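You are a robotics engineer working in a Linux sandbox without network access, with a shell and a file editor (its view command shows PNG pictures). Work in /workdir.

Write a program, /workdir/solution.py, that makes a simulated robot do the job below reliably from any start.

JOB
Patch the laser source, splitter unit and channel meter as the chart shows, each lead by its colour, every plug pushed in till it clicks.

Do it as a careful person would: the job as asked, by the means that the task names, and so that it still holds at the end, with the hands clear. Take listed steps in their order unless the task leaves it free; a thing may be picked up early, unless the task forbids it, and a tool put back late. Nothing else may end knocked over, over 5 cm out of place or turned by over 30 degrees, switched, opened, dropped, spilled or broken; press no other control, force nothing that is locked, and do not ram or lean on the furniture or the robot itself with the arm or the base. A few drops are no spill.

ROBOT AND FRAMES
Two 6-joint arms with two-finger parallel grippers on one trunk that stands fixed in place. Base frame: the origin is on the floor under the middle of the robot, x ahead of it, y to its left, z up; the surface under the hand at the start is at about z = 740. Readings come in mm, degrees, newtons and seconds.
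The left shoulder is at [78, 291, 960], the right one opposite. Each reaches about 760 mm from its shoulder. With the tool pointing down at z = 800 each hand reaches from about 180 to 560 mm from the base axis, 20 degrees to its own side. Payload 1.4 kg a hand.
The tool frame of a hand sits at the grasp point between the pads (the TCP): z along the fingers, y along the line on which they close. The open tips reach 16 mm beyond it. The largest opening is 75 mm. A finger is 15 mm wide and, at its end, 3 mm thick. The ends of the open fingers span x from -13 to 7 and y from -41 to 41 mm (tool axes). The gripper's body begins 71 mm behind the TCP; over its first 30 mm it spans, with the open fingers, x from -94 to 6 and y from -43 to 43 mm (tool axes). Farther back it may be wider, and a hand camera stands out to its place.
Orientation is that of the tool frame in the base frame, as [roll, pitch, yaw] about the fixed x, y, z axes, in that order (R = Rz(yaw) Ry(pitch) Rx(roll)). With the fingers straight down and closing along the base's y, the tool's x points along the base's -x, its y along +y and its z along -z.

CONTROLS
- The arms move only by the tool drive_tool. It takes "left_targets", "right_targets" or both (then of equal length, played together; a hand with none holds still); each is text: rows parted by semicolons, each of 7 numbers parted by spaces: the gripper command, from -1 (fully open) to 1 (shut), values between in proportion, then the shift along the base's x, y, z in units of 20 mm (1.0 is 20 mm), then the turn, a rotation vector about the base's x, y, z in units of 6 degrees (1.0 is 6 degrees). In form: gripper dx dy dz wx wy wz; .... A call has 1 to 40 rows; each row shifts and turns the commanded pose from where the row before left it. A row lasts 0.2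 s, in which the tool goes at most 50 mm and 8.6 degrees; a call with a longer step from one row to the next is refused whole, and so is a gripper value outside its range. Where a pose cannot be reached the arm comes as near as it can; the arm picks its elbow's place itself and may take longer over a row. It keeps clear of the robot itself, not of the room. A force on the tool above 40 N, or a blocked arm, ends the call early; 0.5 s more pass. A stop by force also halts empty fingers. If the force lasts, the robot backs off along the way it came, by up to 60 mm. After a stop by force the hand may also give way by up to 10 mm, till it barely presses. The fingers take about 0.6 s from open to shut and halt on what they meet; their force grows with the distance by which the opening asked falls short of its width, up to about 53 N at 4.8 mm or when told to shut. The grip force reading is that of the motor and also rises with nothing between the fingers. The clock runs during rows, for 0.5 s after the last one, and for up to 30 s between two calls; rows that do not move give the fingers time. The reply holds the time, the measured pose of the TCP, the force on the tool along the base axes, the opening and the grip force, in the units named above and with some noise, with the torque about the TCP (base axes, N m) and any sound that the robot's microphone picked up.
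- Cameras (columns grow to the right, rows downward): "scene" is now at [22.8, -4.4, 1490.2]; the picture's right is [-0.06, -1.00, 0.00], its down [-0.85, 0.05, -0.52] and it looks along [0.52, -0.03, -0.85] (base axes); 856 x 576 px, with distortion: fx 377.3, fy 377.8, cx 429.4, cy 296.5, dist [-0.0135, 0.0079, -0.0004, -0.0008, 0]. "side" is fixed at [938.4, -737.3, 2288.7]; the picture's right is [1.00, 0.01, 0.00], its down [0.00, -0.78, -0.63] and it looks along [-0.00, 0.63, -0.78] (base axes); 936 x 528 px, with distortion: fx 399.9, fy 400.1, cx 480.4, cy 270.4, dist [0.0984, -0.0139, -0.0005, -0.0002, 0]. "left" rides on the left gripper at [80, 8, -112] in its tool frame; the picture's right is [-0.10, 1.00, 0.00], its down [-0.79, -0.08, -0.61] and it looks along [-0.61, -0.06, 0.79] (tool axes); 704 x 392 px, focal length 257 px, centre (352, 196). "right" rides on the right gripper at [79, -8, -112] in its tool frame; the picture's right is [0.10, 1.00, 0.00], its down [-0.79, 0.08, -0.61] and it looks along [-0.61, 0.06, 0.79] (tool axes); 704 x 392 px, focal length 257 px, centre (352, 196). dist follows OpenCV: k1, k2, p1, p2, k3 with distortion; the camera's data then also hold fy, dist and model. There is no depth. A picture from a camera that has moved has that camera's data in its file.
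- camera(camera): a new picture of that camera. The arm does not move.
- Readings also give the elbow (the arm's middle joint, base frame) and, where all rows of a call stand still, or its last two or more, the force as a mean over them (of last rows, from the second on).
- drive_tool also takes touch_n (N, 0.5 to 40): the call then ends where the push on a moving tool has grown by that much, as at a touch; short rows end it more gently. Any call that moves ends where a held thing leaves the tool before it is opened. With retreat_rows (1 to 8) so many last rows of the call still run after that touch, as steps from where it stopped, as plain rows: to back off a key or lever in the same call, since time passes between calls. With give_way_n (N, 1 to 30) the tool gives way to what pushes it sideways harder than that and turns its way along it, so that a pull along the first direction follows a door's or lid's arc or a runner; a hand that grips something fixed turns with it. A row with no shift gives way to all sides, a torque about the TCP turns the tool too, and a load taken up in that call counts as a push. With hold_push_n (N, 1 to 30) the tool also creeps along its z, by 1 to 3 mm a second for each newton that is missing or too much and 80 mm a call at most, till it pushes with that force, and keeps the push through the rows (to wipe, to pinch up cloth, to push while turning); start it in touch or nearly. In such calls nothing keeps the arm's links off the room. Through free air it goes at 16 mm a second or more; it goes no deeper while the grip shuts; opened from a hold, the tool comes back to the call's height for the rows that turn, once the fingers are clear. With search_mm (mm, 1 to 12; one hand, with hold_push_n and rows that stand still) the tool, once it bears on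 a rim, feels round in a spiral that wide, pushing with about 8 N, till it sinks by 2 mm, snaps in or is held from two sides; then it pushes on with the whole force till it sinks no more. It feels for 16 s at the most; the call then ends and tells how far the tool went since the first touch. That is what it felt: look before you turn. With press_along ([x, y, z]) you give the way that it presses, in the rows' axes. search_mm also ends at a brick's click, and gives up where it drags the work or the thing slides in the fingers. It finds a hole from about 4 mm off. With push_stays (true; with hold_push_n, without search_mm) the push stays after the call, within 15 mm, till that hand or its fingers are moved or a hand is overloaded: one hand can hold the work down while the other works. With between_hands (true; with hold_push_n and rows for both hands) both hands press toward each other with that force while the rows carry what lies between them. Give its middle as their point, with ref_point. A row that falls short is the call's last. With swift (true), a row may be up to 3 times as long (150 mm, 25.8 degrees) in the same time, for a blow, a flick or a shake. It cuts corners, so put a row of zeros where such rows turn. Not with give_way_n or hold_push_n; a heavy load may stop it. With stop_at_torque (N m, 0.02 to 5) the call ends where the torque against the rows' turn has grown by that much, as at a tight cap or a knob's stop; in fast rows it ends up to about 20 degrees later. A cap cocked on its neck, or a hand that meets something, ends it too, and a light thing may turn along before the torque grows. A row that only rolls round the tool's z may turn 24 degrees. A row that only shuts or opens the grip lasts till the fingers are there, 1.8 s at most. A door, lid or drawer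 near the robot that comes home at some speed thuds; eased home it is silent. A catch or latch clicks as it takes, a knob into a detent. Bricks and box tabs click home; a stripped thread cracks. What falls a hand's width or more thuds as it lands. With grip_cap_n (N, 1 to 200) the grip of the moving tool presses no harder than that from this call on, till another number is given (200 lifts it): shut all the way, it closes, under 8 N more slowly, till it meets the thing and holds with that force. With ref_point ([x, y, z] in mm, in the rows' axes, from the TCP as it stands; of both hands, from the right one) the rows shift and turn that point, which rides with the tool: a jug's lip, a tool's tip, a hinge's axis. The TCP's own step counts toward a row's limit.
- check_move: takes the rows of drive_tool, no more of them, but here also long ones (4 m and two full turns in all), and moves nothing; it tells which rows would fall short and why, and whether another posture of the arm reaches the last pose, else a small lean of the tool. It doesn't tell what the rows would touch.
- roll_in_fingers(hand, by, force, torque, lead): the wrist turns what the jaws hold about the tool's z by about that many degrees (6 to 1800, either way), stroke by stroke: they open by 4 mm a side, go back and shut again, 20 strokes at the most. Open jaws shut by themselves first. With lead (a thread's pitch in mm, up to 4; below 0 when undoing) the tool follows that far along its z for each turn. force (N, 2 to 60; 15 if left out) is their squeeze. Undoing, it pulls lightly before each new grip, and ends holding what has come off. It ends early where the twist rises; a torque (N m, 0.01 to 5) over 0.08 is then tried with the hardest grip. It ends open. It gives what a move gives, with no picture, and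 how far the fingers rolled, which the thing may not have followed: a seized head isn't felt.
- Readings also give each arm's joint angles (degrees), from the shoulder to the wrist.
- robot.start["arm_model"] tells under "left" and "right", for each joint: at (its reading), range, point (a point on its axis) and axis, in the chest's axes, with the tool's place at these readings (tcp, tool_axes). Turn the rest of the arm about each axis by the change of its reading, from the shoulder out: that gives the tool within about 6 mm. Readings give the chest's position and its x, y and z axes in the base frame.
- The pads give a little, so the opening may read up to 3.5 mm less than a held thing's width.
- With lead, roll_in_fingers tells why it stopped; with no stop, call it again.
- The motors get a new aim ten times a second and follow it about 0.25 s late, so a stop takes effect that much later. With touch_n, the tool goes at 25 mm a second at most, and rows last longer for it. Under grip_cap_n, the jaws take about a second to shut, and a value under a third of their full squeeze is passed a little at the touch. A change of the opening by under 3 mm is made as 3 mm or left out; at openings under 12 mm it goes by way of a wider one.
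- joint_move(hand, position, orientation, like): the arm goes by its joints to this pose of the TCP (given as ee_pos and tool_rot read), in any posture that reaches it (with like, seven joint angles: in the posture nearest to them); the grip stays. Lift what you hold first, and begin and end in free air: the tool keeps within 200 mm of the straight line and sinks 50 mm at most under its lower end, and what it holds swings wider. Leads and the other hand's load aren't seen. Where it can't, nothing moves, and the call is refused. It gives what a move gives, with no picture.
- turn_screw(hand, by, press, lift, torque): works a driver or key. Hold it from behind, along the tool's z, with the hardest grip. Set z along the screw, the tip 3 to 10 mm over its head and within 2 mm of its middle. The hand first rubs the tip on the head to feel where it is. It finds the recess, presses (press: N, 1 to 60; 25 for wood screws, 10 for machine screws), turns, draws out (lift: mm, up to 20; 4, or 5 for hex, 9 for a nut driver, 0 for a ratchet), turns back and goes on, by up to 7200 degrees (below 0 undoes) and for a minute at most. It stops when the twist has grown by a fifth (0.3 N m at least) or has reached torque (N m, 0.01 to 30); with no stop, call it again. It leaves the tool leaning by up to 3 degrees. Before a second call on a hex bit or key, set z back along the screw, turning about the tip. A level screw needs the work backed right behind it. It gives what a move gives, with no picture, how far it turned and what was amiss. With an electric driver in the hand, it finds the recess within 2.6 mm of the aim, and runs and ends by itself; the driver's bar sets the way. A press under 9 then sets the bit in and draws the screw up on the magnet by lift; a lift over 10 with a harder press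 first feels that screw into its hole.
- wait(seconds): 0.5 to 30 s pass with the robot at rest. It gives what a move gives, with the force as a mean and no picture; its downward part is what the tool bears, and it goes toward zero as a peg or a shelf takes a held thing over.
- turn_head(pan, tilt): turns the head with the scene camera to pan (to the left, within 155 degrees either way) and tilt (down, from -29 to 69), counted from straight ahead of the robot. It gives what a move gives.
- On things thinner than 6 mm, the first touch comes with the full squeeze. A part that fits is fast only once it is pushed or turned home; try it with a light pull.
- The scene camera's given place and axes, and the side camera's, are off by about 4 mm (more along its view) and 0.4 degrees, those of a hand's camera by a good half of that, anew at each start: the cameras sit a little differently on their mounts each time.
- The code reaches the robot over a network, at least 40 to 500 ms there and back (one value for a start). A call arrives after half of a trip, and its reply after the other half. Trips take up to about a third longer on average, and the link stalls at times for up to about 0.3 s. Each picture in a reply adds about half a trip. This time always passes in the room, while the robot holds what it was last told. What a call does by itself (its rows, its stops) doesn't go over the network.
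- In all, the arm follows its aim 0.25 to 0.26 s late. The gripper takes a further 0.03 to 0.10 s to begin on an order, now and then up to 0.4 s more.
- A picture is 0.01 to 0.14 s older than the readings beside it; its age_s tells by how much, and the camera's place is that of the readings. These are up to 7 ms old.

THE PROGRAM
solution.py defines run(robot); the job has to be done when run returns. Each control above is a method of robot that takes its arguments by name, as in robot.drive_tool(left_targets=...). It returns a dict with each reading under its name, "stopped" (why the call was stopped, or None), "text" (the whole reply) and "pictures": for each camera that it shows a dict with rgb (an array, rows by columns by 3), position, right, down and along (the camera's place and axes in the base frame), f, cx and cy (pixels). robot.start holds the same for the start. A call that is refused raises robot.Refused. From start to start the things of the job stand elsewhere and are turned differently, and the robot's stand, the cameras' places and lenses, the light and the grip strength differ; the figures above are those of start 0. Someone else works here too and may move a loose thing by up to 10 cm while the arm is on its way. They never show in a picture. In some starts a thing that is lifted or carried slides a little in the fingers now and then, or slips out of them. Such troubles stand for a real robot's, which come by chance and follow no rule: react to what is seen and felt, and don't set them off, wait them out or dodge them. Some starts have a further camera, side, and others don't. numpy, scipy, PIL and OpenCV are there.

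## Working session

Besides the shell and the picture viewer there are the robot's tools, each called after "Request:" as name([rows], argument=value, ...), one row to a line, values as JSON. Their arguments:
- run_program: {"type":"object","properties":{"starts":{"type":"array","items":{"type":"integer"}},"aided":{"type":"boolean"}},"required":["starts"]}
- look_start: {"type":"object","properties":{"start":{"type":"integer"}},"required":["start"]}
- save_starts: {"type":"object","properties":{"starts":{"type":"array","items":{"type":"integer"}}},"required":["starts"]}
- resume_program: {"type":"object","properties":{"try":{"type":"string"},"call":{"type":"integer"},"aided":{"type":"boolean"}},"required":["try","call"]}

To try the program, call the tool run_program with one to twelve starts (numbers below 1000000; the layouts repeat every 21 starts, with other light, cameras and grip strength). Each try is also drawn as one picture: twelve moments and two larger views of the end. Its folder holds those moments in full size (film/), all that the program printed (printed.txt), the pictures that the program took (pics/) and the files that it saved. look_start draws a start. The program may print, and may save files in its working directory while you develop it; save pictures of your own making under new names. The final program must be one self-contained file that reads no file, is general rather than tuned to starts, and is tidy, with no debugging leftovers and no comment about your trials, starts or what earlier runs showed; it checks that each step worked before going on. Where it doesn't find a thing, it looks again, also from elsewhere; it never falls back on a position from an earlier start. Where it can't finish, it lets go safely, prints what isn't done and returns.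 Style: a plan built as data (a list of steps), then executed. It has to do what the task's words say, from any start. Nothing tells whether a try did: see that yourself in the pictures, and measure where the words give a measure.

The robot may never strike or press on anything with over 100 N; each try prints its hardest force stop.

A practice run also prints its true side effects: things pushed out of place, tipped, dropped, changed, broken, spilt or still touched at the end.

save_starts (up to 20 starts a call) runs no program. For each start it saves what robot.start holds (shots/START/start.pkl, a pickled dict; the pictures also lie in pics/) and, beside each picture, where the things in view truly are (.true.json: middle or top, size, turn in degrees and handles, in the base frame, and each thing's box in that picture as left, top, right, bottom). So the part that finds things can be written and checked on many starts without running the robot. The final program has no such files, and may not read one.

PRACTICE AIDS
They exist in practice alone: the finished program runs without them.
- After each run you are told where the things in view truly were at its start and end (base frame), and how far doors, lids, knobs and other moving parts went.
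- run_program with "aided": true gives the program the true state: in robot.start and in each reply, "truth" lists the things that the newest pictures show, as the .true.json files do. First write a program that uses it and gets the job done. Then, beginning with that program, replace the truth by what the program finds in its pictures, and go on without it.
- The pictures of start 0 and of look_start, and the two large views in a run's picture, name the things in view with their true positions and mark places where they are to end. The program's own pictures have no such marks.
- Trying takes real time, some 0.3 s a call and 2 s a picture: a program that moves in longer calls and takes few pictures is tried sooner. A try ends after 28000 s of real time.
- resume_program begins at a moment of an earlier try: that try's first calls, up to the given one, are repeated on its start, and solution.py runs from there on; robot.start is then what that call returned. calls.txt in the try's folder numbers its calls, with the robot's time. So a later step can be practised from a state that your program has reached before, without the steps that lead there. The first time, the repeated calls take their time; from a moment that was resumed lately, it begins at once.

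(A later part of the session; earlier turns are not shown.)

```bash
cd /workdir && cmp solution.py sol_058.py && echo same && wc -l solution.py && python3 lint.py; ls | head -100
```

```text
same
2306 solution.py
once: []
long patching_order 34
nodoc: ['__init__', 'forward', '__init__', '__init__', 'call', '__init__', '__init__', 'report']
['# The units: the ports along their row, and where the faces lie.', '# Straight edges: a point, the way along, the way across, and whether it gets brighter across.', 'MARGINS = np.array([[6, 6, 40, 6, 6, 6], [6] * 6])  # the readings are poor with a nearly straight elbow', "# The plug's frame: the origin in the middle of the nose's end, x forward, z up as it lies.", 'STIFFNESS = np.radians([80.0, 80.0, 80.0, 10.0, 10.0, 10.0])  # N m for a degree of each joint', '# The front edge of the plate that carries the arms (x, lowest z, highest z; base frame), and the hand as balls.', "# Places of the TCP (y toward the arm's own side, from the middle of its stretch), yaw and tilt.", "# The hand's tilt along the plug, its turn off the plug's heading (the pads turn the plug as they shut),", '# its lean to the side, and the place along the plug.', '# A plug on its narrow side is taken by its front, which leaves room for the other hand behind.', 'LEAD_SPAN = 385.0  # seen from above, with one end in a port', '# A lead that hangs above the plug shows, and so is mapped, farther ahead than it is.', 'HELD_SEEMING = pose(0.55 * EZ, turn("y", -2))  # the ribs on a held plug\'s rear make it show this far off', "FLAT_WIDTHS = (9.6, 10.8)  # as the opening reads across a plug's wide way", 'with suppress(Trouble):  # on the rim the arm may count as blocked', 'with suppress(Trouble):  # at the top of a firm stroke the arm may count as blocked', "# Places of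 the TCP for a look at the bench (y toward the arm's own side), and the hand's yaw that way.", '# Looking', '# Planning', '# Working', '# Fingertips that shut on the bench would pinch a lead beside the plug and take it along.', '# A wide grip has either a lead between the pads as well, or the plug by two edges.']
__pycache__
build.sh
core.py
dev.py
devlog.py
devrun.py
devtail.txt
drv.txt
e1.py
e2.py
e3.py
e4.py
e5.py
e6.py
e7.py
e8.py
ed.py
errfit.py
ex
exp_common.py
fault.sh
final.sh
hh.pkl
lab.py
lg.sh
lg2.sh
lg3.sh
lg4.sh
lint.py
meas.py
mont.py
off.py
org_raw.pkl
ortho.py
pics
runs
sfm.py
sfm2.py
shots
sol_055.py
sol_058.py
solution.py
src
src_bak1
src_bak2
src_bak3
src_bak4
src_bak5
src_bak6
src_bak7
src_bak8
start0
t_ba.py
t_bent.py
t_cal.py
t_chart.py
t_depth.py
t_dims.py
t_ent.py
t_ext.py
t_f2.py
t_fake.py
t_fing.py
t_fs.py
t_fs2.py
t_give.py
t_hand.py
t_hh.py
t_hold.py
t_hue.py
t_ih.py
t_j.py
t_lay.py
t_lean.py
t_loops.py
t_m.py
t_map.py
t_meet.py
t_meet2.py
t_moved.py
t_order.py
t_org.py
t_out.py
t_pitch.py
t_plan.py
t_pnp.py
t_pnp2.py
t_pnp3.py
t_pull.py
t_pull2.py
t_reach.py
t_reach2.py
t_reach3.py
t_replay.py
t_res.py
t_roll.py
t_same.py
t_side.py
t_top.py
```

Request:
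run_program(starts=[222,223,224,225,226,227,228,229,230], aided=false)

```text
start 222: the program ran to its end; ended at 1047 s after 740 calls; force stops 0; side effects: none; picture: runs/060_start222/film.png
truly, at the start (base frame, mm): red test lead middle [320.0, -6.0, 742.0]; red test plug middle [295.0, 222.0, 745.0], turned 6.0 degrees; red test plug middle [344.0, -233.0, 745.0], turned -174.0 degrees; yellow test lead middle [351.0, 214.0, 742.0]; yellow test plug middle [364.0, 442.0, 745.0], turned -3.0 degrees; yellow test plug middle [337.0, -14.0, 745.0], turned 177.0 degrees; blue test lead middle [420.0, 183.0, 742.0]; blue test plug middle [442.0, 411.0, 745.0], turned -6.0 degrees; blue test plug middle [398.0, -44.0, 745.0], turned 174.0 degrees; green test lead middle [474.0, 187.0, 742.0]; green test plug middle [474.0, 415.0, 745.0], turned 0.0 degrees; green test plug middle [474.0, -42.0, 745.0], turned 180.0 degrees; orange test lead middle [446.0, -12.0, 742.0]; orange test plug middle [465.0, 216.0, 745.0], turned -5.0 degrees; orange test plug middle [429.0, -240.0, 745.0], turned 175.0 degrees
truly, at the end (base frame, mm): red test lead middle [371.0, 0.0, 762.0]; red test plug middle [488.0, 49.0, 782.0], turned -90.0 degrees; red test plug middle [488.0, -59.0, 782.0], turned -90.0 degrees; yellow test lead middle [378.0, 239.0, 757.0]; yellow test plug middle [488.0, 285.0, 782.0], turned -90.0 degrees; yellow test plug middle [488.0, 201.0, 782.0], turned -90.0 degrees; blue test lead middle [405.0, 63.0, 758.0]; blue test plug middle [488.0, 163.0, 782.0], turned -90.0 degrees; blue test plug middle [488.0, -97.0, 782.0], turned -90.0 degrees; green test lead middle [413.0, -5.0, 757.0]; green test plug middle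 [488.0, 87.0, 782.0], turned -90.0 degrees; green test plug middle [488.0, -135.0, 782.0], turned -90.0 degrees; orange test lead middle [424.0, 10.0, 756.0]; orange test plug middle [488.0, 125.0, 782.0], turned -90.0 degrees; orange test plug middle [488.0, -21.0, 782.0], turned -90.0 degrees; splice deck middle [360.0, -640.0, 746.0], turned -93.0 degrees
port OUT: the yellow plug lies on its narrow side
port OUT: the grip on the yellow plug is 8.2 mm wide
All ten plugs are home.

start 223: the program ran to its end; ended at 1500 s after 1298 calls; force stops 0; side effects: none; picture: runs/060_start223/film.png
truly, at the start (base frame, mm): red test lead middle [311.0, -3.0, 742.0]; red test plug middle [304.0, 225.0, 745.0], turned 2.0 degrees; red test plug middle [319.0, -232.0, 745.0], turned -178.0 degrees; yellow test lead middle [393.0, 153.0, 742.0]; yellow test plug middle [388.0, 382.0, 745.0], turned 1.0 degrees; yellow test plug middle [397.0, -75.0, 745.0], turned -179.0 degrees; blue test lead middle [375.0, 30.0, 742.0]; blue test plug middle [378.0, 259.0, 745.0], turned -1.0 degrees; blue test plug middle [372.0, -198.0, 745.0], turned 179.0 degrees; green test lead middle [498.0, 141.0, 742.0]; green test plug middle [498.0, 369.0, 745.0], turned 0.0 degrees; green test plug middle [499.0, -88.0, 745.0], turned -180.0 degrees; orange test lead middle [478.0, 29.0, 742.0]; orange test plug middle [471.0, 258.0, 745.0], turned 2.0 degrees; orange test plug middle [486.0, -199.0, 745.0], turned -178.0 degrees
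truly, at the end (base frame, mm): red test lead middle [374.0, -44.0, 761.0]; red test plug middle [488.0, -1.0, 782.0], turned -90.0 degrees; red test plug middle [488.0, -109.0, 782.0], turned 90.0 degrees; yellow test lead middle [407.0, 123.0, 761.0]; yellow test plug middle [488.0, 235.0, 782.0], turned -90.0 degrees; yellow test plug middle [488.0, 150.0, 782.0], turned -88.0 degrees; blue test lead middle [393.0, -9.0, 757.0]; blue test plug middle [488.0, 113.0, 782.0], turned -90.0 degrees; blue test plug middle [488.0, -147.0, 782.0], turned -90.0 degrees; green test lead middle [425.0, -23.0, 773.0]; green test plug middle [488.0, 37.0, 782.0], turned -90.0 degrees; green test plug middle [488.0, -185.0, 782.0], turned -90.0 degrees; orange test lead middle [411.0, -11.0, 763.0]; orange test plug middle [488.0, 75.0, 782.0], turned -90.0 degrees; orange test plug middle [488.0, -71.0, 782.0], turned 90.0 degrees; splice deck middle [360.0, -690.0, 746.0], turned -93.0 degrees
port A: the orange plug lies on its narrow side
port D: the fingers do not come down beside the green plug
port D: the grip on the green plug is 9.8 mm wide
port D: the fingers do not come down beside the green plug
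port D: a taut lead holds the green plug back
port D: the green plug has left the fingers
port D: the grip on the green plug is 13.7 mm wide
port D: a taut lead holds the green plug back
port D: the grip on the green plug is 10.1 mm wide
port D: a taut lead holds the green plug back
port D: a taut lead holds the green plug back
port B: the red plug lies on its narrow side
port D: a taut lead holds the green plug back
All ten plugs are home.

start 224: the program ran to its end; ended at 1079 s after 796 calls; force stops 0; side effects: none; picture: runs/060_start224/film.png
truly, at the start (base frame, mm): red test lead middle [302.0, 160.0, 742.0]; red test plug middle [340.0, 385.0, 745.0], turned -10.0 degrees; red test plug middle [264.0, -65.0, 745.0], turned 172.0 degrees; yellow test lead middle [296.0, 20.0, 743.0]; yellow test plug middle [276.0, 237.0, 745.0], turned 0.0 degrees; yellow test plug middle [289.0, -202.0, 745.0], turned -178.0 degrees; blue test lead middle [357.0, 7.0, 742.0]; blue test plug middle [337.0, 235.0, 745.0], turned 5.0 degrees; blue test plug middle [376.0, -221.0, 745.0], turned -175.0 degrees; green test lead middle [406.0, 185.0, 742.0]; green test plug middle [458.0, 408.0, 745.0], turned -13.0 degrees; green test plug middle [332.0, -29.0, 745.0], turned 146.0 degrees; orange test lead middle [432.0, -46.0, 742.0]; orange test plug middle [444.0, 182.0, 745.0], turned -3.0 degrees; orange test plug middle [420.0, -274.0, 745.0], turned 177.0 degrees
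truly, at the end (base frame, mm): red test lead middle [361.0, 63.0, 761.0]; red test plug middle [438.0, 49.0, 782.0], turned -90.0 degrees; red test plug middle [438.0, -59.0, 782.0], turned -90.0 degrees; yellow test lead middle [365.0, 172.0, 765.0]; yellow test plug middle [438.0, 285.0, 782.0], turned -90.0 degrees; yellow test plug middle [438.0, 201.0, 782.0], turned -90.0 degrees; blue test lead middle [355.0, 12.0, 758.0]; blue test plug middle [438.0, 163.0, 782.0], turned -90.0 degrees; blue test plug middle [438.0, -97.0, 782.0], turned -90.0 degrees; green test lead middle [387.0, 6.0, 752.0]; green test plug middle [438.0, 87.0, 782.0], turned -90.0 degrees; green test plug middle [438.0, -135.0, 782.0], turned 90.0 degrees; orange test lead middle [381.0, -8.0, 759.0]; orange test plug middle [438.0, 125.0, 782.0], turned -90.0 degrees; orange test plug middle [438.0, -21.0, 782.0], turned -90.0 degrees; splice deck middle [310.0, -640.0, 746.0], turned -93.0 degrees
port D: the green plug lies on its narrow side
All ten plugs are home.

start 225: the program ran to its end; ended at 1115 s after 723 calls; force stops 0; side effects: none; picture: runs/060_start225/film.png
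truly, at the start (base frame, mm): red test lead middle [454.0, 143.0, 742.0]; red test plug middle [415.0, 368.0, 745.0], turned 10.0 degrees; red test plug middle [489.0, -82.0, 748.0], turned -171.0 degrees; yellow test lead middle [346.0, 85.0, 742.0]; yellow test plug middle [334.0, 313.0, 745.0], turned 3.0 degrees; yellow test plug middle [358.0, -143.0, 745.0], turned -177.0 degrees; blue test lead middle [383.0, -64.0, 742.0]; blue test plug middle [374.0, 164.0, 745.0], turned 2.0 degrees; blue test plug middle [393.0, -293.0, 745.0], turned -178.0 degrees; green test lead middle [420.0, 47.0, 742.0]; green test plug middle [396.0, 271.0, 745.0], turned 19.0 degrees; green test plug middle [420.0, -181.0, 745.0], turned 180.0 degrees; orange test lead middle [498.0, 6.0, 742.0]; orange test plug middle [494.0, 235.0, 745.0], turned 1.0 degrees; orange test plug middle [502.0, -222.0, 745.0], turned -179.0 degrees; splice deck middle [360.0, -690.0, 746.0], turned -93.0 degrees
truly, at the end (base frame, mm): red test lead middle [386.0, -25.0, 759.0]; red test plug middle [488.0, -1.0, 782.0], turned -90.0 degrees; red test plug middle [488.0, -109.0, 782.0], turned -90.0 degrees; yellow test lead middle [398.0, 136.0, 760.0]; yellow test plug middle [488.0, 235.0, 782.0], turned -90.0 degrees; yellow test plug middle [488.0, 151.0, 782.0], turned -90.0 degrees; blue test lead middle [390.0, -13.0, 762.0]; blue test plug middle [488.0, 113.0, 781.0], turned -90.0 degrees; blue test plug middle [488.0, -147.0, 782.0], turned -90.0 degrees; green test lead middle [398.0, -41.0, 757.0]; green test plug middle [488.0, 37.0, 782.0], turned -90.0 degrees; green test plug middle [488.0, -185.0, 782.0], turned -90.0 degrees; orange test lead middle [412.0, -7.0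, 756.0]; orange test plug middle [488.0, 75.0, 782.0], turned -90.0 degrees; orange test plug middle [488.0, -71.0, 782.0], turned -90.0 degrees; splice deck middle [360.0, -690.0, 746.0], turned -93.0 degrees
All ten plugs are home.

start 226: the program ran to its end; ended at 908 s after 663 calls; force stops 0; side effects: none; picture: runs/060_start226/film.png
truly, at the start (base frame, mm): red test lead middle [300.0, 112.0, 742.0]; red test plug middle [297.0, 340.0, 745.0], turned 1.0 degrees; red test plug middle [303.0, -117.0, 745.0], turned -179.0 degrees; yellow test lead middle [370.0, 141.0, 742.0]; yellow test plug middle [374.0, 369.0, 745.0], turned -1.0 degrees; yellow test plug middle [366.0, -88.0, 745.0], turned 179.0 degrees; blue test lead middle [451.0, 181.0, 742.0]; blue test plug middle [415.0, 407.0, 745.0], turned 7.0 degrees; blue test plug middle [488.0, -44.0, 745.0], turned -173.0 degrees; green test lead middle [412.0, 47.0, 742.0]; green test plug middle [428.0, 274.0, 746.0], turned -13.0 degrees; green test plug middle [404.0, -181.0, 745.0], turned 177.0 degrees; orange test lead middle [478.0, -27.0, 742.0]; orange test plug middle [471.0, 202.0, 745.0], turned 2.0 degrees; orange test plug middle [486.0, -255.0, 745.0], turned -178.0 degrees; splice deck middle [360.0, -640.0, 746.0], turned -93.0 degrees
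truly, at the end (base frame, mm): red test lead middle [388.0, 44.0, 761.0]; red test plug middle [488.0, 49.0, 782.0], turned -90.0 degrees; red test plug middle [488.0, -59.0, 782.0], turned -90.0 degrees; yellow test lead middle [400.0, 188.0, 757.0]; yellow test plug middle [488.0, 285.0, 782.0], turned -90.0 degrees; yellow test plug middle [488.0, 201.0, 782.0], turned -90.0 degrees; blue test lead middle [411.0, 53.0, 761.0]; blue test plug middle [488.0, 163.0, 782.0], turned -90.0 degrees; blue test plug middle [488.0, -97.0, 782.0], turned -90.0 degrees; green test lead middle [419.0, 23.0, 762.0]; green test plug middle [488.0, 87.0, 782.0], turned -90.0 degrees; green test plug middle [488.0, -135.0, 782.0], turned -90.0 degrees; orange test lead middle [414.0, 16.0, 758.0]; orange test plug middle [488.0, 125.0, 782.0], turned -90.0 degrees; orange test plug middle [488.0, -21.0, 782.0], turned -90.0 degrees; splice deck middle [360.0, -640.0, 746.0], turned -93.0 degrees
All ten plugs are home.

start 227: the program ran to its end; ended at 1030 s after 715 calls; force stops 0; side effects: none; picture: runs/060_start227/film.png
truly, at the start (base frame, mm): red test lead middle [309.0, 54.0, 742.0]; red test plug middle [283.0, 281.0, 745.0], turned 7.0 degrees; red test plug middle [335.0, -173.0, 745.0], turned -173.0 degrees; yellow test lead middle [339.0, 255.0, 742.0]; yellow test plug middle [324.0, 483.0, 745.0], turned 4.0 degrees; yellow test plug middle [353.0, 27.0, 745.0], turned -176.0 degrees; blue test lead middle [428.0, 29.0, 742.0]; blue test plug middle [390.0, 254.0, 745.0], turned 9.0 degrees; blue test plug middle [467.0, -196.0, 745.0], turned -170.0 degrees; green test lead middle [447.0, 261.0, 743.0]; green test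 plug middle [487.0, 486.0, 745.0], turned -10.0 degrees; green test plug middle [406.0, 36.0, 745.0], turned 172.0 degrees; orange test lead middle [503.0, 190.0, 742.0]; orange test plug middle [525.0, 417.0, 745.0], turned -5.0 degrees; orange test plug middle [482.0, -38.0, 745.0], turned 175.0 degrees
truly, at the end (base frame, mm): red test lead middle [375.0, 57.0, 761.0]; red test plug middle [488.0, 99.0, 782.0], turned -90.0 degrees; red test plug middle [488.0, -9.0, 782.0], turned -90.0 degrees; yellow test lead middle [383.0, 260.0, 758.0]; yellow test plug middle [488.0, 335.0, 782.0], turned -90.0 degrees; yellow test plug middle [488.0, 251.0, 782.0], turned -90.0 degrees; blue test lead middle [412.0, 55.0, 756.0]; blue test plug middle [488.0, 213.0, 782.0], turned -90.0 degrees; blue test plug middle [488.0, -47.0, 782.0], turned -90.0 degrees; green test lead middle [421.0, 74.0, 756.0]; green test plug middle [488.0, 137.0, 782.0], turned -90.0 degrees; green test plug middle [488.0, -85.0, 782.0], turned -90.0 degrees; orange test lead middle [428.0, 158.0, 760.0]; orange test plug middle [488.0, 175.0, 782.0], turned -90.0 degrees; orange test plug middle [488.0, 29.0, 782.0], turned -90.0 degrees; splice deck middle [360.0, -590.0, 746.0], turned -93.0 degrees
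port 2: the fingers do not come down beside the orange plug
All ten plugs are home.

start 228: the program ran to its end; ended at 868 s after 684 calls; force stops 0; side effects: none; picture: runs/060_start228/film.png
truly, at the start (base frame, mm): red test lead middle [288.0, -61.0, 742.0]; red test plug middle [282.0, 167.0, 745.0], turned 1.0 degrees; red test plug middle [293.0, -290.0, 745.0], turned -179.0 degrees; yellow test lead middle [328.0, 99.0, 742.0]; yellow test plug middle [344.0, 327.0, 745.0], turned -5.0 degrees; yellow test plug middle [313.0, -129.0, 745.0], turned 176.0 degrees; blue test lead middle [332.0, 22.0, 743.0]; blue test plug middle [331.0, 249.0, 745.0], turned -2.0 degrees; blue test plug middle [331.0, -207.0, 745.0], turned 180.0 degrees; green test lead middle [433.0, 85.0, 742.0]; green test plug middle [436.0, 314.0, 745.0], turned -1.0 degrees; green test plug middle [431.0, -143.0, 745.0], turned 180.0 degrees; orange test lead middle [431.0, -1.0, 742.0]; orange test plug middle [404.0, 226.0, 745.0], turned 7.0 degrees; orange test plug middle [458.0, -228.0, 745.0], turned -173.0 degrees
truly, at the end (base frame, mm): red test lead middle [322.0, -36.0, 761.0]; red test plug middle [438.0, -1.0, 782.0], turned -90.0 degrees; red test plug middle [438.0, -109.0, 782.0], turned -90.0 degrees; yellow test lead middle [365.0, 129.0, 771.0]; yellow test plug middle [438.0, 151.0, 782.0], turned -90.0 degrees; yellow test plug middle [438.0, 235.0, 782.0], turned -90.0 degrees; blue test lead middle [338.0, -25.0, 753.0]; blue test plug middle [438.0, 113.0, 782.0], turned -90.0 degrees; blue test plug middle [438.0, -147.0, 782.0], turned -90.0 degrees; green test lead middle [371.0, -24.0, 760.0]; green test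 plug middle [438.0, 37.0, 782.0], turned -90.0 degrees; green test plug middle [438.0, -185.0, 782.0], turned -90.0 degrees; orange test lead middle [347.0, 17.0, 760.0]; orange test plug middle [438.0, 75.0, 782.0], turned -90.0 degrees; orange test plug middle [438.0, -71.0, 782.0], turned -90.0 degrees; splice deck middle [310.0, -690.0, 746.0], turned -93.0 degrees
All ten plugs are home.

start 229: the program ran to its end; ended at 829 s after 708 calls; force stops 0; side effects: none; picture: runs/060_start229/film.png
truly, at the start (base frame, mm): red test lead middle [301.0, 78.0, 742.0]; red test plug middle [323.0, 305.0, 745.0], turned -5.0 degrees; red test plug middle [280.0, -150.0, 745.0], turned 175.0 degrees; yellow test lead middle [323.0, 176.0, 742.0]; yellow test plug middle [303.0, 403.0, 745.0], turned 5.0 degrees; yellow test plug middle [341.0, -52.0, 745.0], turned -175.0 degrees; blue test lead middle [364.0, 68.0, 742.0]; blue test plug middle [383.0, 296.0, 745.0], turned -5.0 degrees; blue test plug middle [344.0, -159.0, 745.0], turned 175.0 degrees; green test lead middle [451.0, 227.0, 742.0]; green test plug middle [426.0, 454.0, 745.0], turned 6.0 degrees; green test plug middle [476.0, 0.0, 745.0], turned -174.0 degrees; orange test lead middle [490.0, 23.0, 742.0]; orange test plug middle [464.0, 250.0, 745.0], turned 7.0 degrees; orange test plug middle [516.0, -204.0, 745.0], turned -173.0 degrees
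truly, at the end (base frame, mm): red test lead middle [374.0, 60.0, 760.0]; red test plug middle [488.0, 99.0, 782.0], turned -90.0 degrees; red test plug middle [488.0, -9.0, 782.0], turned -90.0 degrees; yellow test lead middle [384.0, 250.0, 760.0]; yellow test plug middle [488.0, 335.0, 782.0], turned -90.0 degrees; yellow test plug middle [488.0, 251.0, 782.0], turned -90.0 degrees; blue test lead middle [388.0, 75.0, 757.0]; blue test plug middle [488.0, 213.0, 782.0], turned -90.0 degrees; blue test plug middle [488.0, -47.0, 782.0], turned -90.0 degrees; green test lead middle [411.0, 69.0, 758.0]; green test plug middle [488.0, 137.0, 782.0], turned -90.0 degrees; green test plug middle [488.0, -85.0, 782.0], turned -90.0 degrees; orange test lead middle [422.0, 43.0, 759.0]; orange test plug middle [488.0, 175.0, 782.0], turned -90.0 degrees; orange test plug middle [488.0, 29.0, 782.0], turned -90.0 degrees; splice deck middle [360.0, -590.0, 746.0], turned -93.0 degrees
port B: the red plug lies on its narrow side
All ten plugs are home.

start 230: the program ran to its end; ended at 886 s after 671 calls; force stops 0; side effects: none; picture: runs/060_start230/film.png
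truly, at the start (base frame, mm): red test lead middle [311.0, -71.0, 742.0]; red test plug middle [300.0, 157.0, 745.0], turned 3.0 degrees; red test plug middle [322.0, -299.0, 745.0], turned -177.0 degrees; yellow test lead middle [329.0, 60.0, 742.0]; yellow test plug middle [317.0, 288.0, 745.0], turned 3.0 degrees; yellow test plug middle [341.0, -168.0, 745.0], turned -177.0 degrees; blue test lead middle [372.0, -4.0, 742.0]; blue test plug middle [365.0, 225.0, 745.0], turned 2.0 degrees; blue test plug middle [379.0, -232.0, 745.0], turned -178.0 degrees; green test lead middle [406.0, 28.0, 742.0]; green test plug middle [402.0, 256.0, 745.0], turned 1.0 degrees; green test plug middle [410.0, -201.0, 745.0], turned -179.0 degrees; orange test lead middle [520.0, -49.0, 742.0]; orange test plug middle [512.0, 180.0, 745.0], turned 3.0 degrees; orange test plug middle [531.0, -277.0, 745.0], turned -175.0 degrees
truly, at the end (base frame, mm): red test lead middle [370.0, -65.0, 758.0]; red test plug middle [488.0, -1.0, 782.0], turned -90.0 degrees; red test plug middle [488.0, -109.0, 782.0], turned -90.0 degrees; yellow test lead middle [384.0, 149.0, 760.0]; yellow test plug middle [488.0, 235.0, 782.0], turned -90.0 degrees; yellow test plug middle [488.0, 151.0, 782.0], turned -90.0 degrees; blue test lead middle [386.0, -21.0, 757.0]; blue test plug middle [488.0, 113.0, 782.0], turned -90.0 degrees; blue test plug middle [488.0, -147.0, 782.0], turned -90.0 degrees; green test lead middle [414.0, -31.0, 757.0]; green test plug middle [488.0, 37.0, 782.0], turned -90.0 degrees; green test plug middle [488.0, -185.0, 782.0], turned -90.0 degrees; orange test lead middle [407.0, -53.0, 760.0]; orange test plug middle [488.0, 75.0, 782.0], turned -90.0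 degrees; orange test plug middle [488.0, -71.0, 782.0], turned -90.0 degrees; splice deck middle [360.0, -690.0, 746.0], turned -93.0 degrees
port 2: a taut lead holds the orange plug back
All ten plugs are home.
```

```bash
cd /workdir && cmp solution.py sol_058.py && echo same; ls runs/060_start223 | head; ls runs/060_start223/film; head -5 runs/060_start223/calls.txt | cut -c1-300; grep -c -i -E "snap|click|heard" runs/060_start223/calls.txt; cat runs/060_start223/printed.txt
```

```text
same
calls.txt
film
film.png
pics
printed.txt
solution.py
00_0s.png
01_46s.png
02_95s.png
03_152s.png
04_242s.png
05_371s.png
06_510s.png
07_663s.png
08_818s.png
09_1012s.png
10_1249s.png
11_1500s.png
1 2.6 s drive_tool
2 5.0 s drive_tool
3 5.0 s camera
4 6.2 s drive_tool
5 6.3 s camera
0
port A: the orange plug lies on its narrow side
port D: the fingers do not come down beside the green plug
port D: the grip on the green plug is 9.8 mm wide
port D: the fingers do not come down beside the green plug
port D: a taut lead holds the green plug back
port D: the green plug has left the fingers
port D: the grip on the green plug is 13.7 mm wide
port D: a taut lead holds the green plug back
port D: the grip on the green plug is 10.1 mm wide
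port D: a taut lead holds the green plug back
port D: a taut lead holds the green plug back
port B: the red plug lies on its narrow side
port D: a taut lead holds the green plug back
All ten plugs are home.
```

```bash
cd /workdir && grep -n -E "^def |^class |^    def " solution.py | sed -n 1,220p
```

```text
41:class Trouble(Exception):
45:class Hopeless(Trouble):
49:class Snagged(Trouble):
55:def turn(axis, degrees):
59:def pose(position=(0, 0, 0), rotation=np.eye(3)):
65:def poses(steps):
75:def gap(start, end):
83:def moved(start, step):
91:def place(frame, points):
95:def tool_axes(yaw, tilt):
100:def wrapped(degrees):
104:class Chain:
109:    def __init__(self, start, hand):
121:    def forward(self, joints):
132:    def jacobian(self, joints):
137:    def inverse(self, target, guess, margins=MARGINS):
155:class View:
158:    def __init__(self, picture, camera, joints=None):
167:    def without_pixels(self):
172:    def project(self, points, camera=None):
177:    def pixel(self, point):
180:    def rays(self, pixels):
184:    def at_height(self, pixels, height):
188:    def holds(self, pixels, margin=2):
192:    def shows(self, pixels):
198:    def sample(self, image, pixels):
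202:    def flatten(self, image, middle, right, down, size, step):
210:def picture_pose(picture):
215:def vertex(before, peak, after):
220:def port_point(name):
229:def mouth_template(step, blur):
239:def match_patch(view, middle, template, radius, least):
256:def match_edge(view, middle, along, across, sign):
276:def point_sightings(point, pixel, spread=0.25):
281:def sighting_misses(view, sightings, camera):
286:def fit_pose(misses_at, start, expected, covariance, scales):
299:def fit_camera(view, sightings, expected, covariance):
307:def find_port_row(view):
330:def grow_port_row(spots, row):
345:class Panel:
349:    def __init__(self):
355:    def label_point(name):
359:    def faces(view, point, least):
363:    def patch_sightings(self, view, radius):
378:    def locate(self, view, covariance):
396:    def collect_labels(self, view):
405:    def settle_labels(self):
414:class Calibration:
424:    def __init__(self, chain, mount, panel_guess):
433:    def tool(self, joints, errors=None):
439:    def shoulder_place(self):
442:    def jacobian(self, joints):
446:    def seat(self, errors=None):
450:    def trials(self):
453:    def camera(self, joints):
459:    def expect(self, joints):
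463:    def joints_for(self, tool, guess):
473:    def learn(self, view, sightings, rounds=1):
477:    def refit(self, rounds):
504:def block(front, back, width, height, chamfer):
513:def cone(front, back, front_radius, back_radius):
529:def heading(frame):
533:def apart(plug, other):
537:def tints(rgb, white):
548:def coloured(view, colour):
554:def outline(view, plug, parts, front):
574:def outline_sightings(view, colour, plug, radius, parts, front):
596:def fit_plug(view, colour, expected, spreads, radii, parts=PLUG_PARTS, front=1.0):
617:def fit_lying(view, colour, expected, spreads, radii):
631:def draw_parts(view, parts, shape, corner=(0, 0)):
640:def match_plugs(view, mask, guesses, radius):
657:def lying_plugs(view, colour, boxes):
686:def inside(points, boxes, margin=0.0):
707:def corners(xs, ys, zs):
711:def finger_parts(gape):
719:def hand_points(gape):
731:def up_the_pads(tool):
737:def fingertip_pixel(view, light, point):
754:class Link:
757:    def __init__(self, robot):
763:    def call(self, control, **arguments):
774:class Hand:
777:    def __init__(self, link, name, panel):
788:    def read(self, what):
791:    def read_pose(self):
794:    def joints(self):
797:    def tool(self):
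801:    def look(self, loaded=False):
821:    def solve(self, tool):
832:    def drive(self, route, speed=30.0, rest=0):
854:    def renew_aim(self):
864:    def straight(self, start, end, speed):
873:    def route(self, tools, speed):
885:    def go(self, *tools, speed=35.0):
888:    def route_up(self, height, speed):
897:    def rise(self, height, speed=25.0):
904:    def joint_step(self, step):
908:    def nudge(self, step, speed=3.0):
911:    def settle(self, tool, tolerance=1.0):
919:    def lag(self):
923:    def touch_down(self, distance):
932:    def bent(self, joints, force, point):
937:    def set_gape(self, gape):
941:    def release(self):
945:    def back_off(self):
950:    def park(self):
960:    def pose_to_see(self, camera, target, row=90):
978:def find_panel(hand, guess):
996:def learn_fingertips(hand, views):
1012:def calibrate(hand, guess):
1038:def read_chart(view):
1064:class Bench:
1071:    def __init__(self, panel):
1078:    def boxes(self):
1082:    def overhang_at(self, points):
1087:    def update(self, view):
1104:    def gone(self, colour, plug):
1108:    def count_loose(self, colour):
1111:    def loose(self, colour):
1114:    def forget(self, colour, plug):
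1117:    def cells(self, points):
1121:    def marks_at(self, points):
1124:    def foreign_at(self, colour, points):
1128:    def covered(self, colour, plug):
1133:    def lead_spots(self, colour, plug):
1145:    def clearance_at(self, colour, points):
1179:def grip_gape(grip):
1183:def grip_frame(plug, grip):
1189:def fingertip_height(tool, gape):
1193:def grip_pose(plug, grip):
1201:def hover_pose(hand, plug, grip):
1213:def raised(tool, height):
1218:def held_pose(plug, tool, grip):
1227:def plain_hold(tilt):
1233:def port_hold(tilt, along=BODY):
1239:def at_port(port, held, x, height=0.0):
1244:def reaches_port(hand, port, held):
1249:def reaches_down(hand, tool):
1253:def has_room(bench, tool, gape, margin):
1263:def can_take(bench, plug, hands, grip):
1270:def wall_bound(bench, plug, margin):
1276:def dragged(plug, end, span=LEAD_SPAN):
1287:def trailing(plug, port):
1292:def likeness(grip, failed):
1297:def leads_under(bench, colour, plug, grip):
1305:def run_in(bench, colour, plug, grip):
1316:def grip_cost(bench, colour, plug, grip, margin):
1325:def brush_poses(plug, skew, side, height):
1347:def find_near(bench, hand, colour, plug):
1366:def brush(hand, tools):
1382:def straddle(hand, colour, plug, grip, distance):
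1413:def lift_tips(hand, tool, height):
1420:def square_up(hand, colour, plug, tool, grip):
1432:def shut_on(hand, colour, least, most):
1440:class Hold:
1443:    def __init__(self, hand, colour, held, lean=0.0, crowded=False):
1448:    def follow(self, route, speed):
1458:    def carry(self, *tools, speed=20.0):
1461:    def draw(self, shift):
1465:    def lift(self, height, speed=12.0):
1471:    def clicked(self):
1474:    def resting(self, plug):
1479:    def check(self, before_port=False):
1489:    def slide(self, distance):
1496:    def nose(self, port):
1500:    def nose_seen(self, port):
1508:def lay_down(hand, tool):
1518:def pull_lead(hand, colour, tool, shift):
1529:def offer(hold, taker, y):
1543:def offered_aside(view, colour, plug):
1553:def take_over(hold, taker, held):
1559:    def tool_at(back, aside, height):
1573:def likeliest_spot(misses):
1577:    def catches(spot):
1586:def approach(hold, port, spot):
1590:    def step_to(x):
1603:def enter(hold, port):
1629:def press_home(hold, port, forces):
1636:    def stroke(force):
1653:def depth_in_port(view, colour, port):
1661:def mouth_shows(view, port):
1667:def take_in_port(hand, colour, port, depth, tilt):
1697:def same_stance(choice, other):
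1701:def off_path(point, path):
1707:def hindrance(plug, ends, free_plug):
1721:class Job:
1724:    def __init__(self, robot):
1738:    def other(self, hand):
1741:    def use(self, hand):
1748:    def hands_for(self, port):
1754:    def calibrate(self, name):
1759:    def read_chart(self, name):
1773:    def look_from(self, hand, tool, gape=OPEN):
1778:    def survey(self, colours):
1790:    def port_views(self, ports):
1804:    def inspect(self, ports):
1823:    def watch(self, port):
1837:    def choose(self, colour, plug, grips, port=None, shunned=(), stance=None, margin=4):
1855:    def decide(self, port, plug, stance=None):
1869:    def lookout(self, port, plug):
1876:    def pair_up(self, colour):
1887:    def partner(self, port):
1890:    def pairs(self):
1893:    def plan_set_up(self):
1903:    def plan_survey(self):
1906:    def plan_clearing(self):
1911:    def plan_patching(self):
1918:    def patching_order(self):
1954:    def laid_straight(self, port):
1958:    def spot_costs(self, port, near, grid):
1977:    def free_spot(self, port, near):
2004:    def hover(self, port, near):
2026:    def uncover(self, port, plug, grip):
2039:    def pick_up(self, port, plug, grip):
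2073:    def pull_out(self, port, trapped):
2098:    def tow(self, port, trapped):
2129:    def put_down(self, port, near=None):
2140:    def put_back(self, port):
2149:    def leave(self, tool, spot):
2155:    def hand_over(self, port):
```

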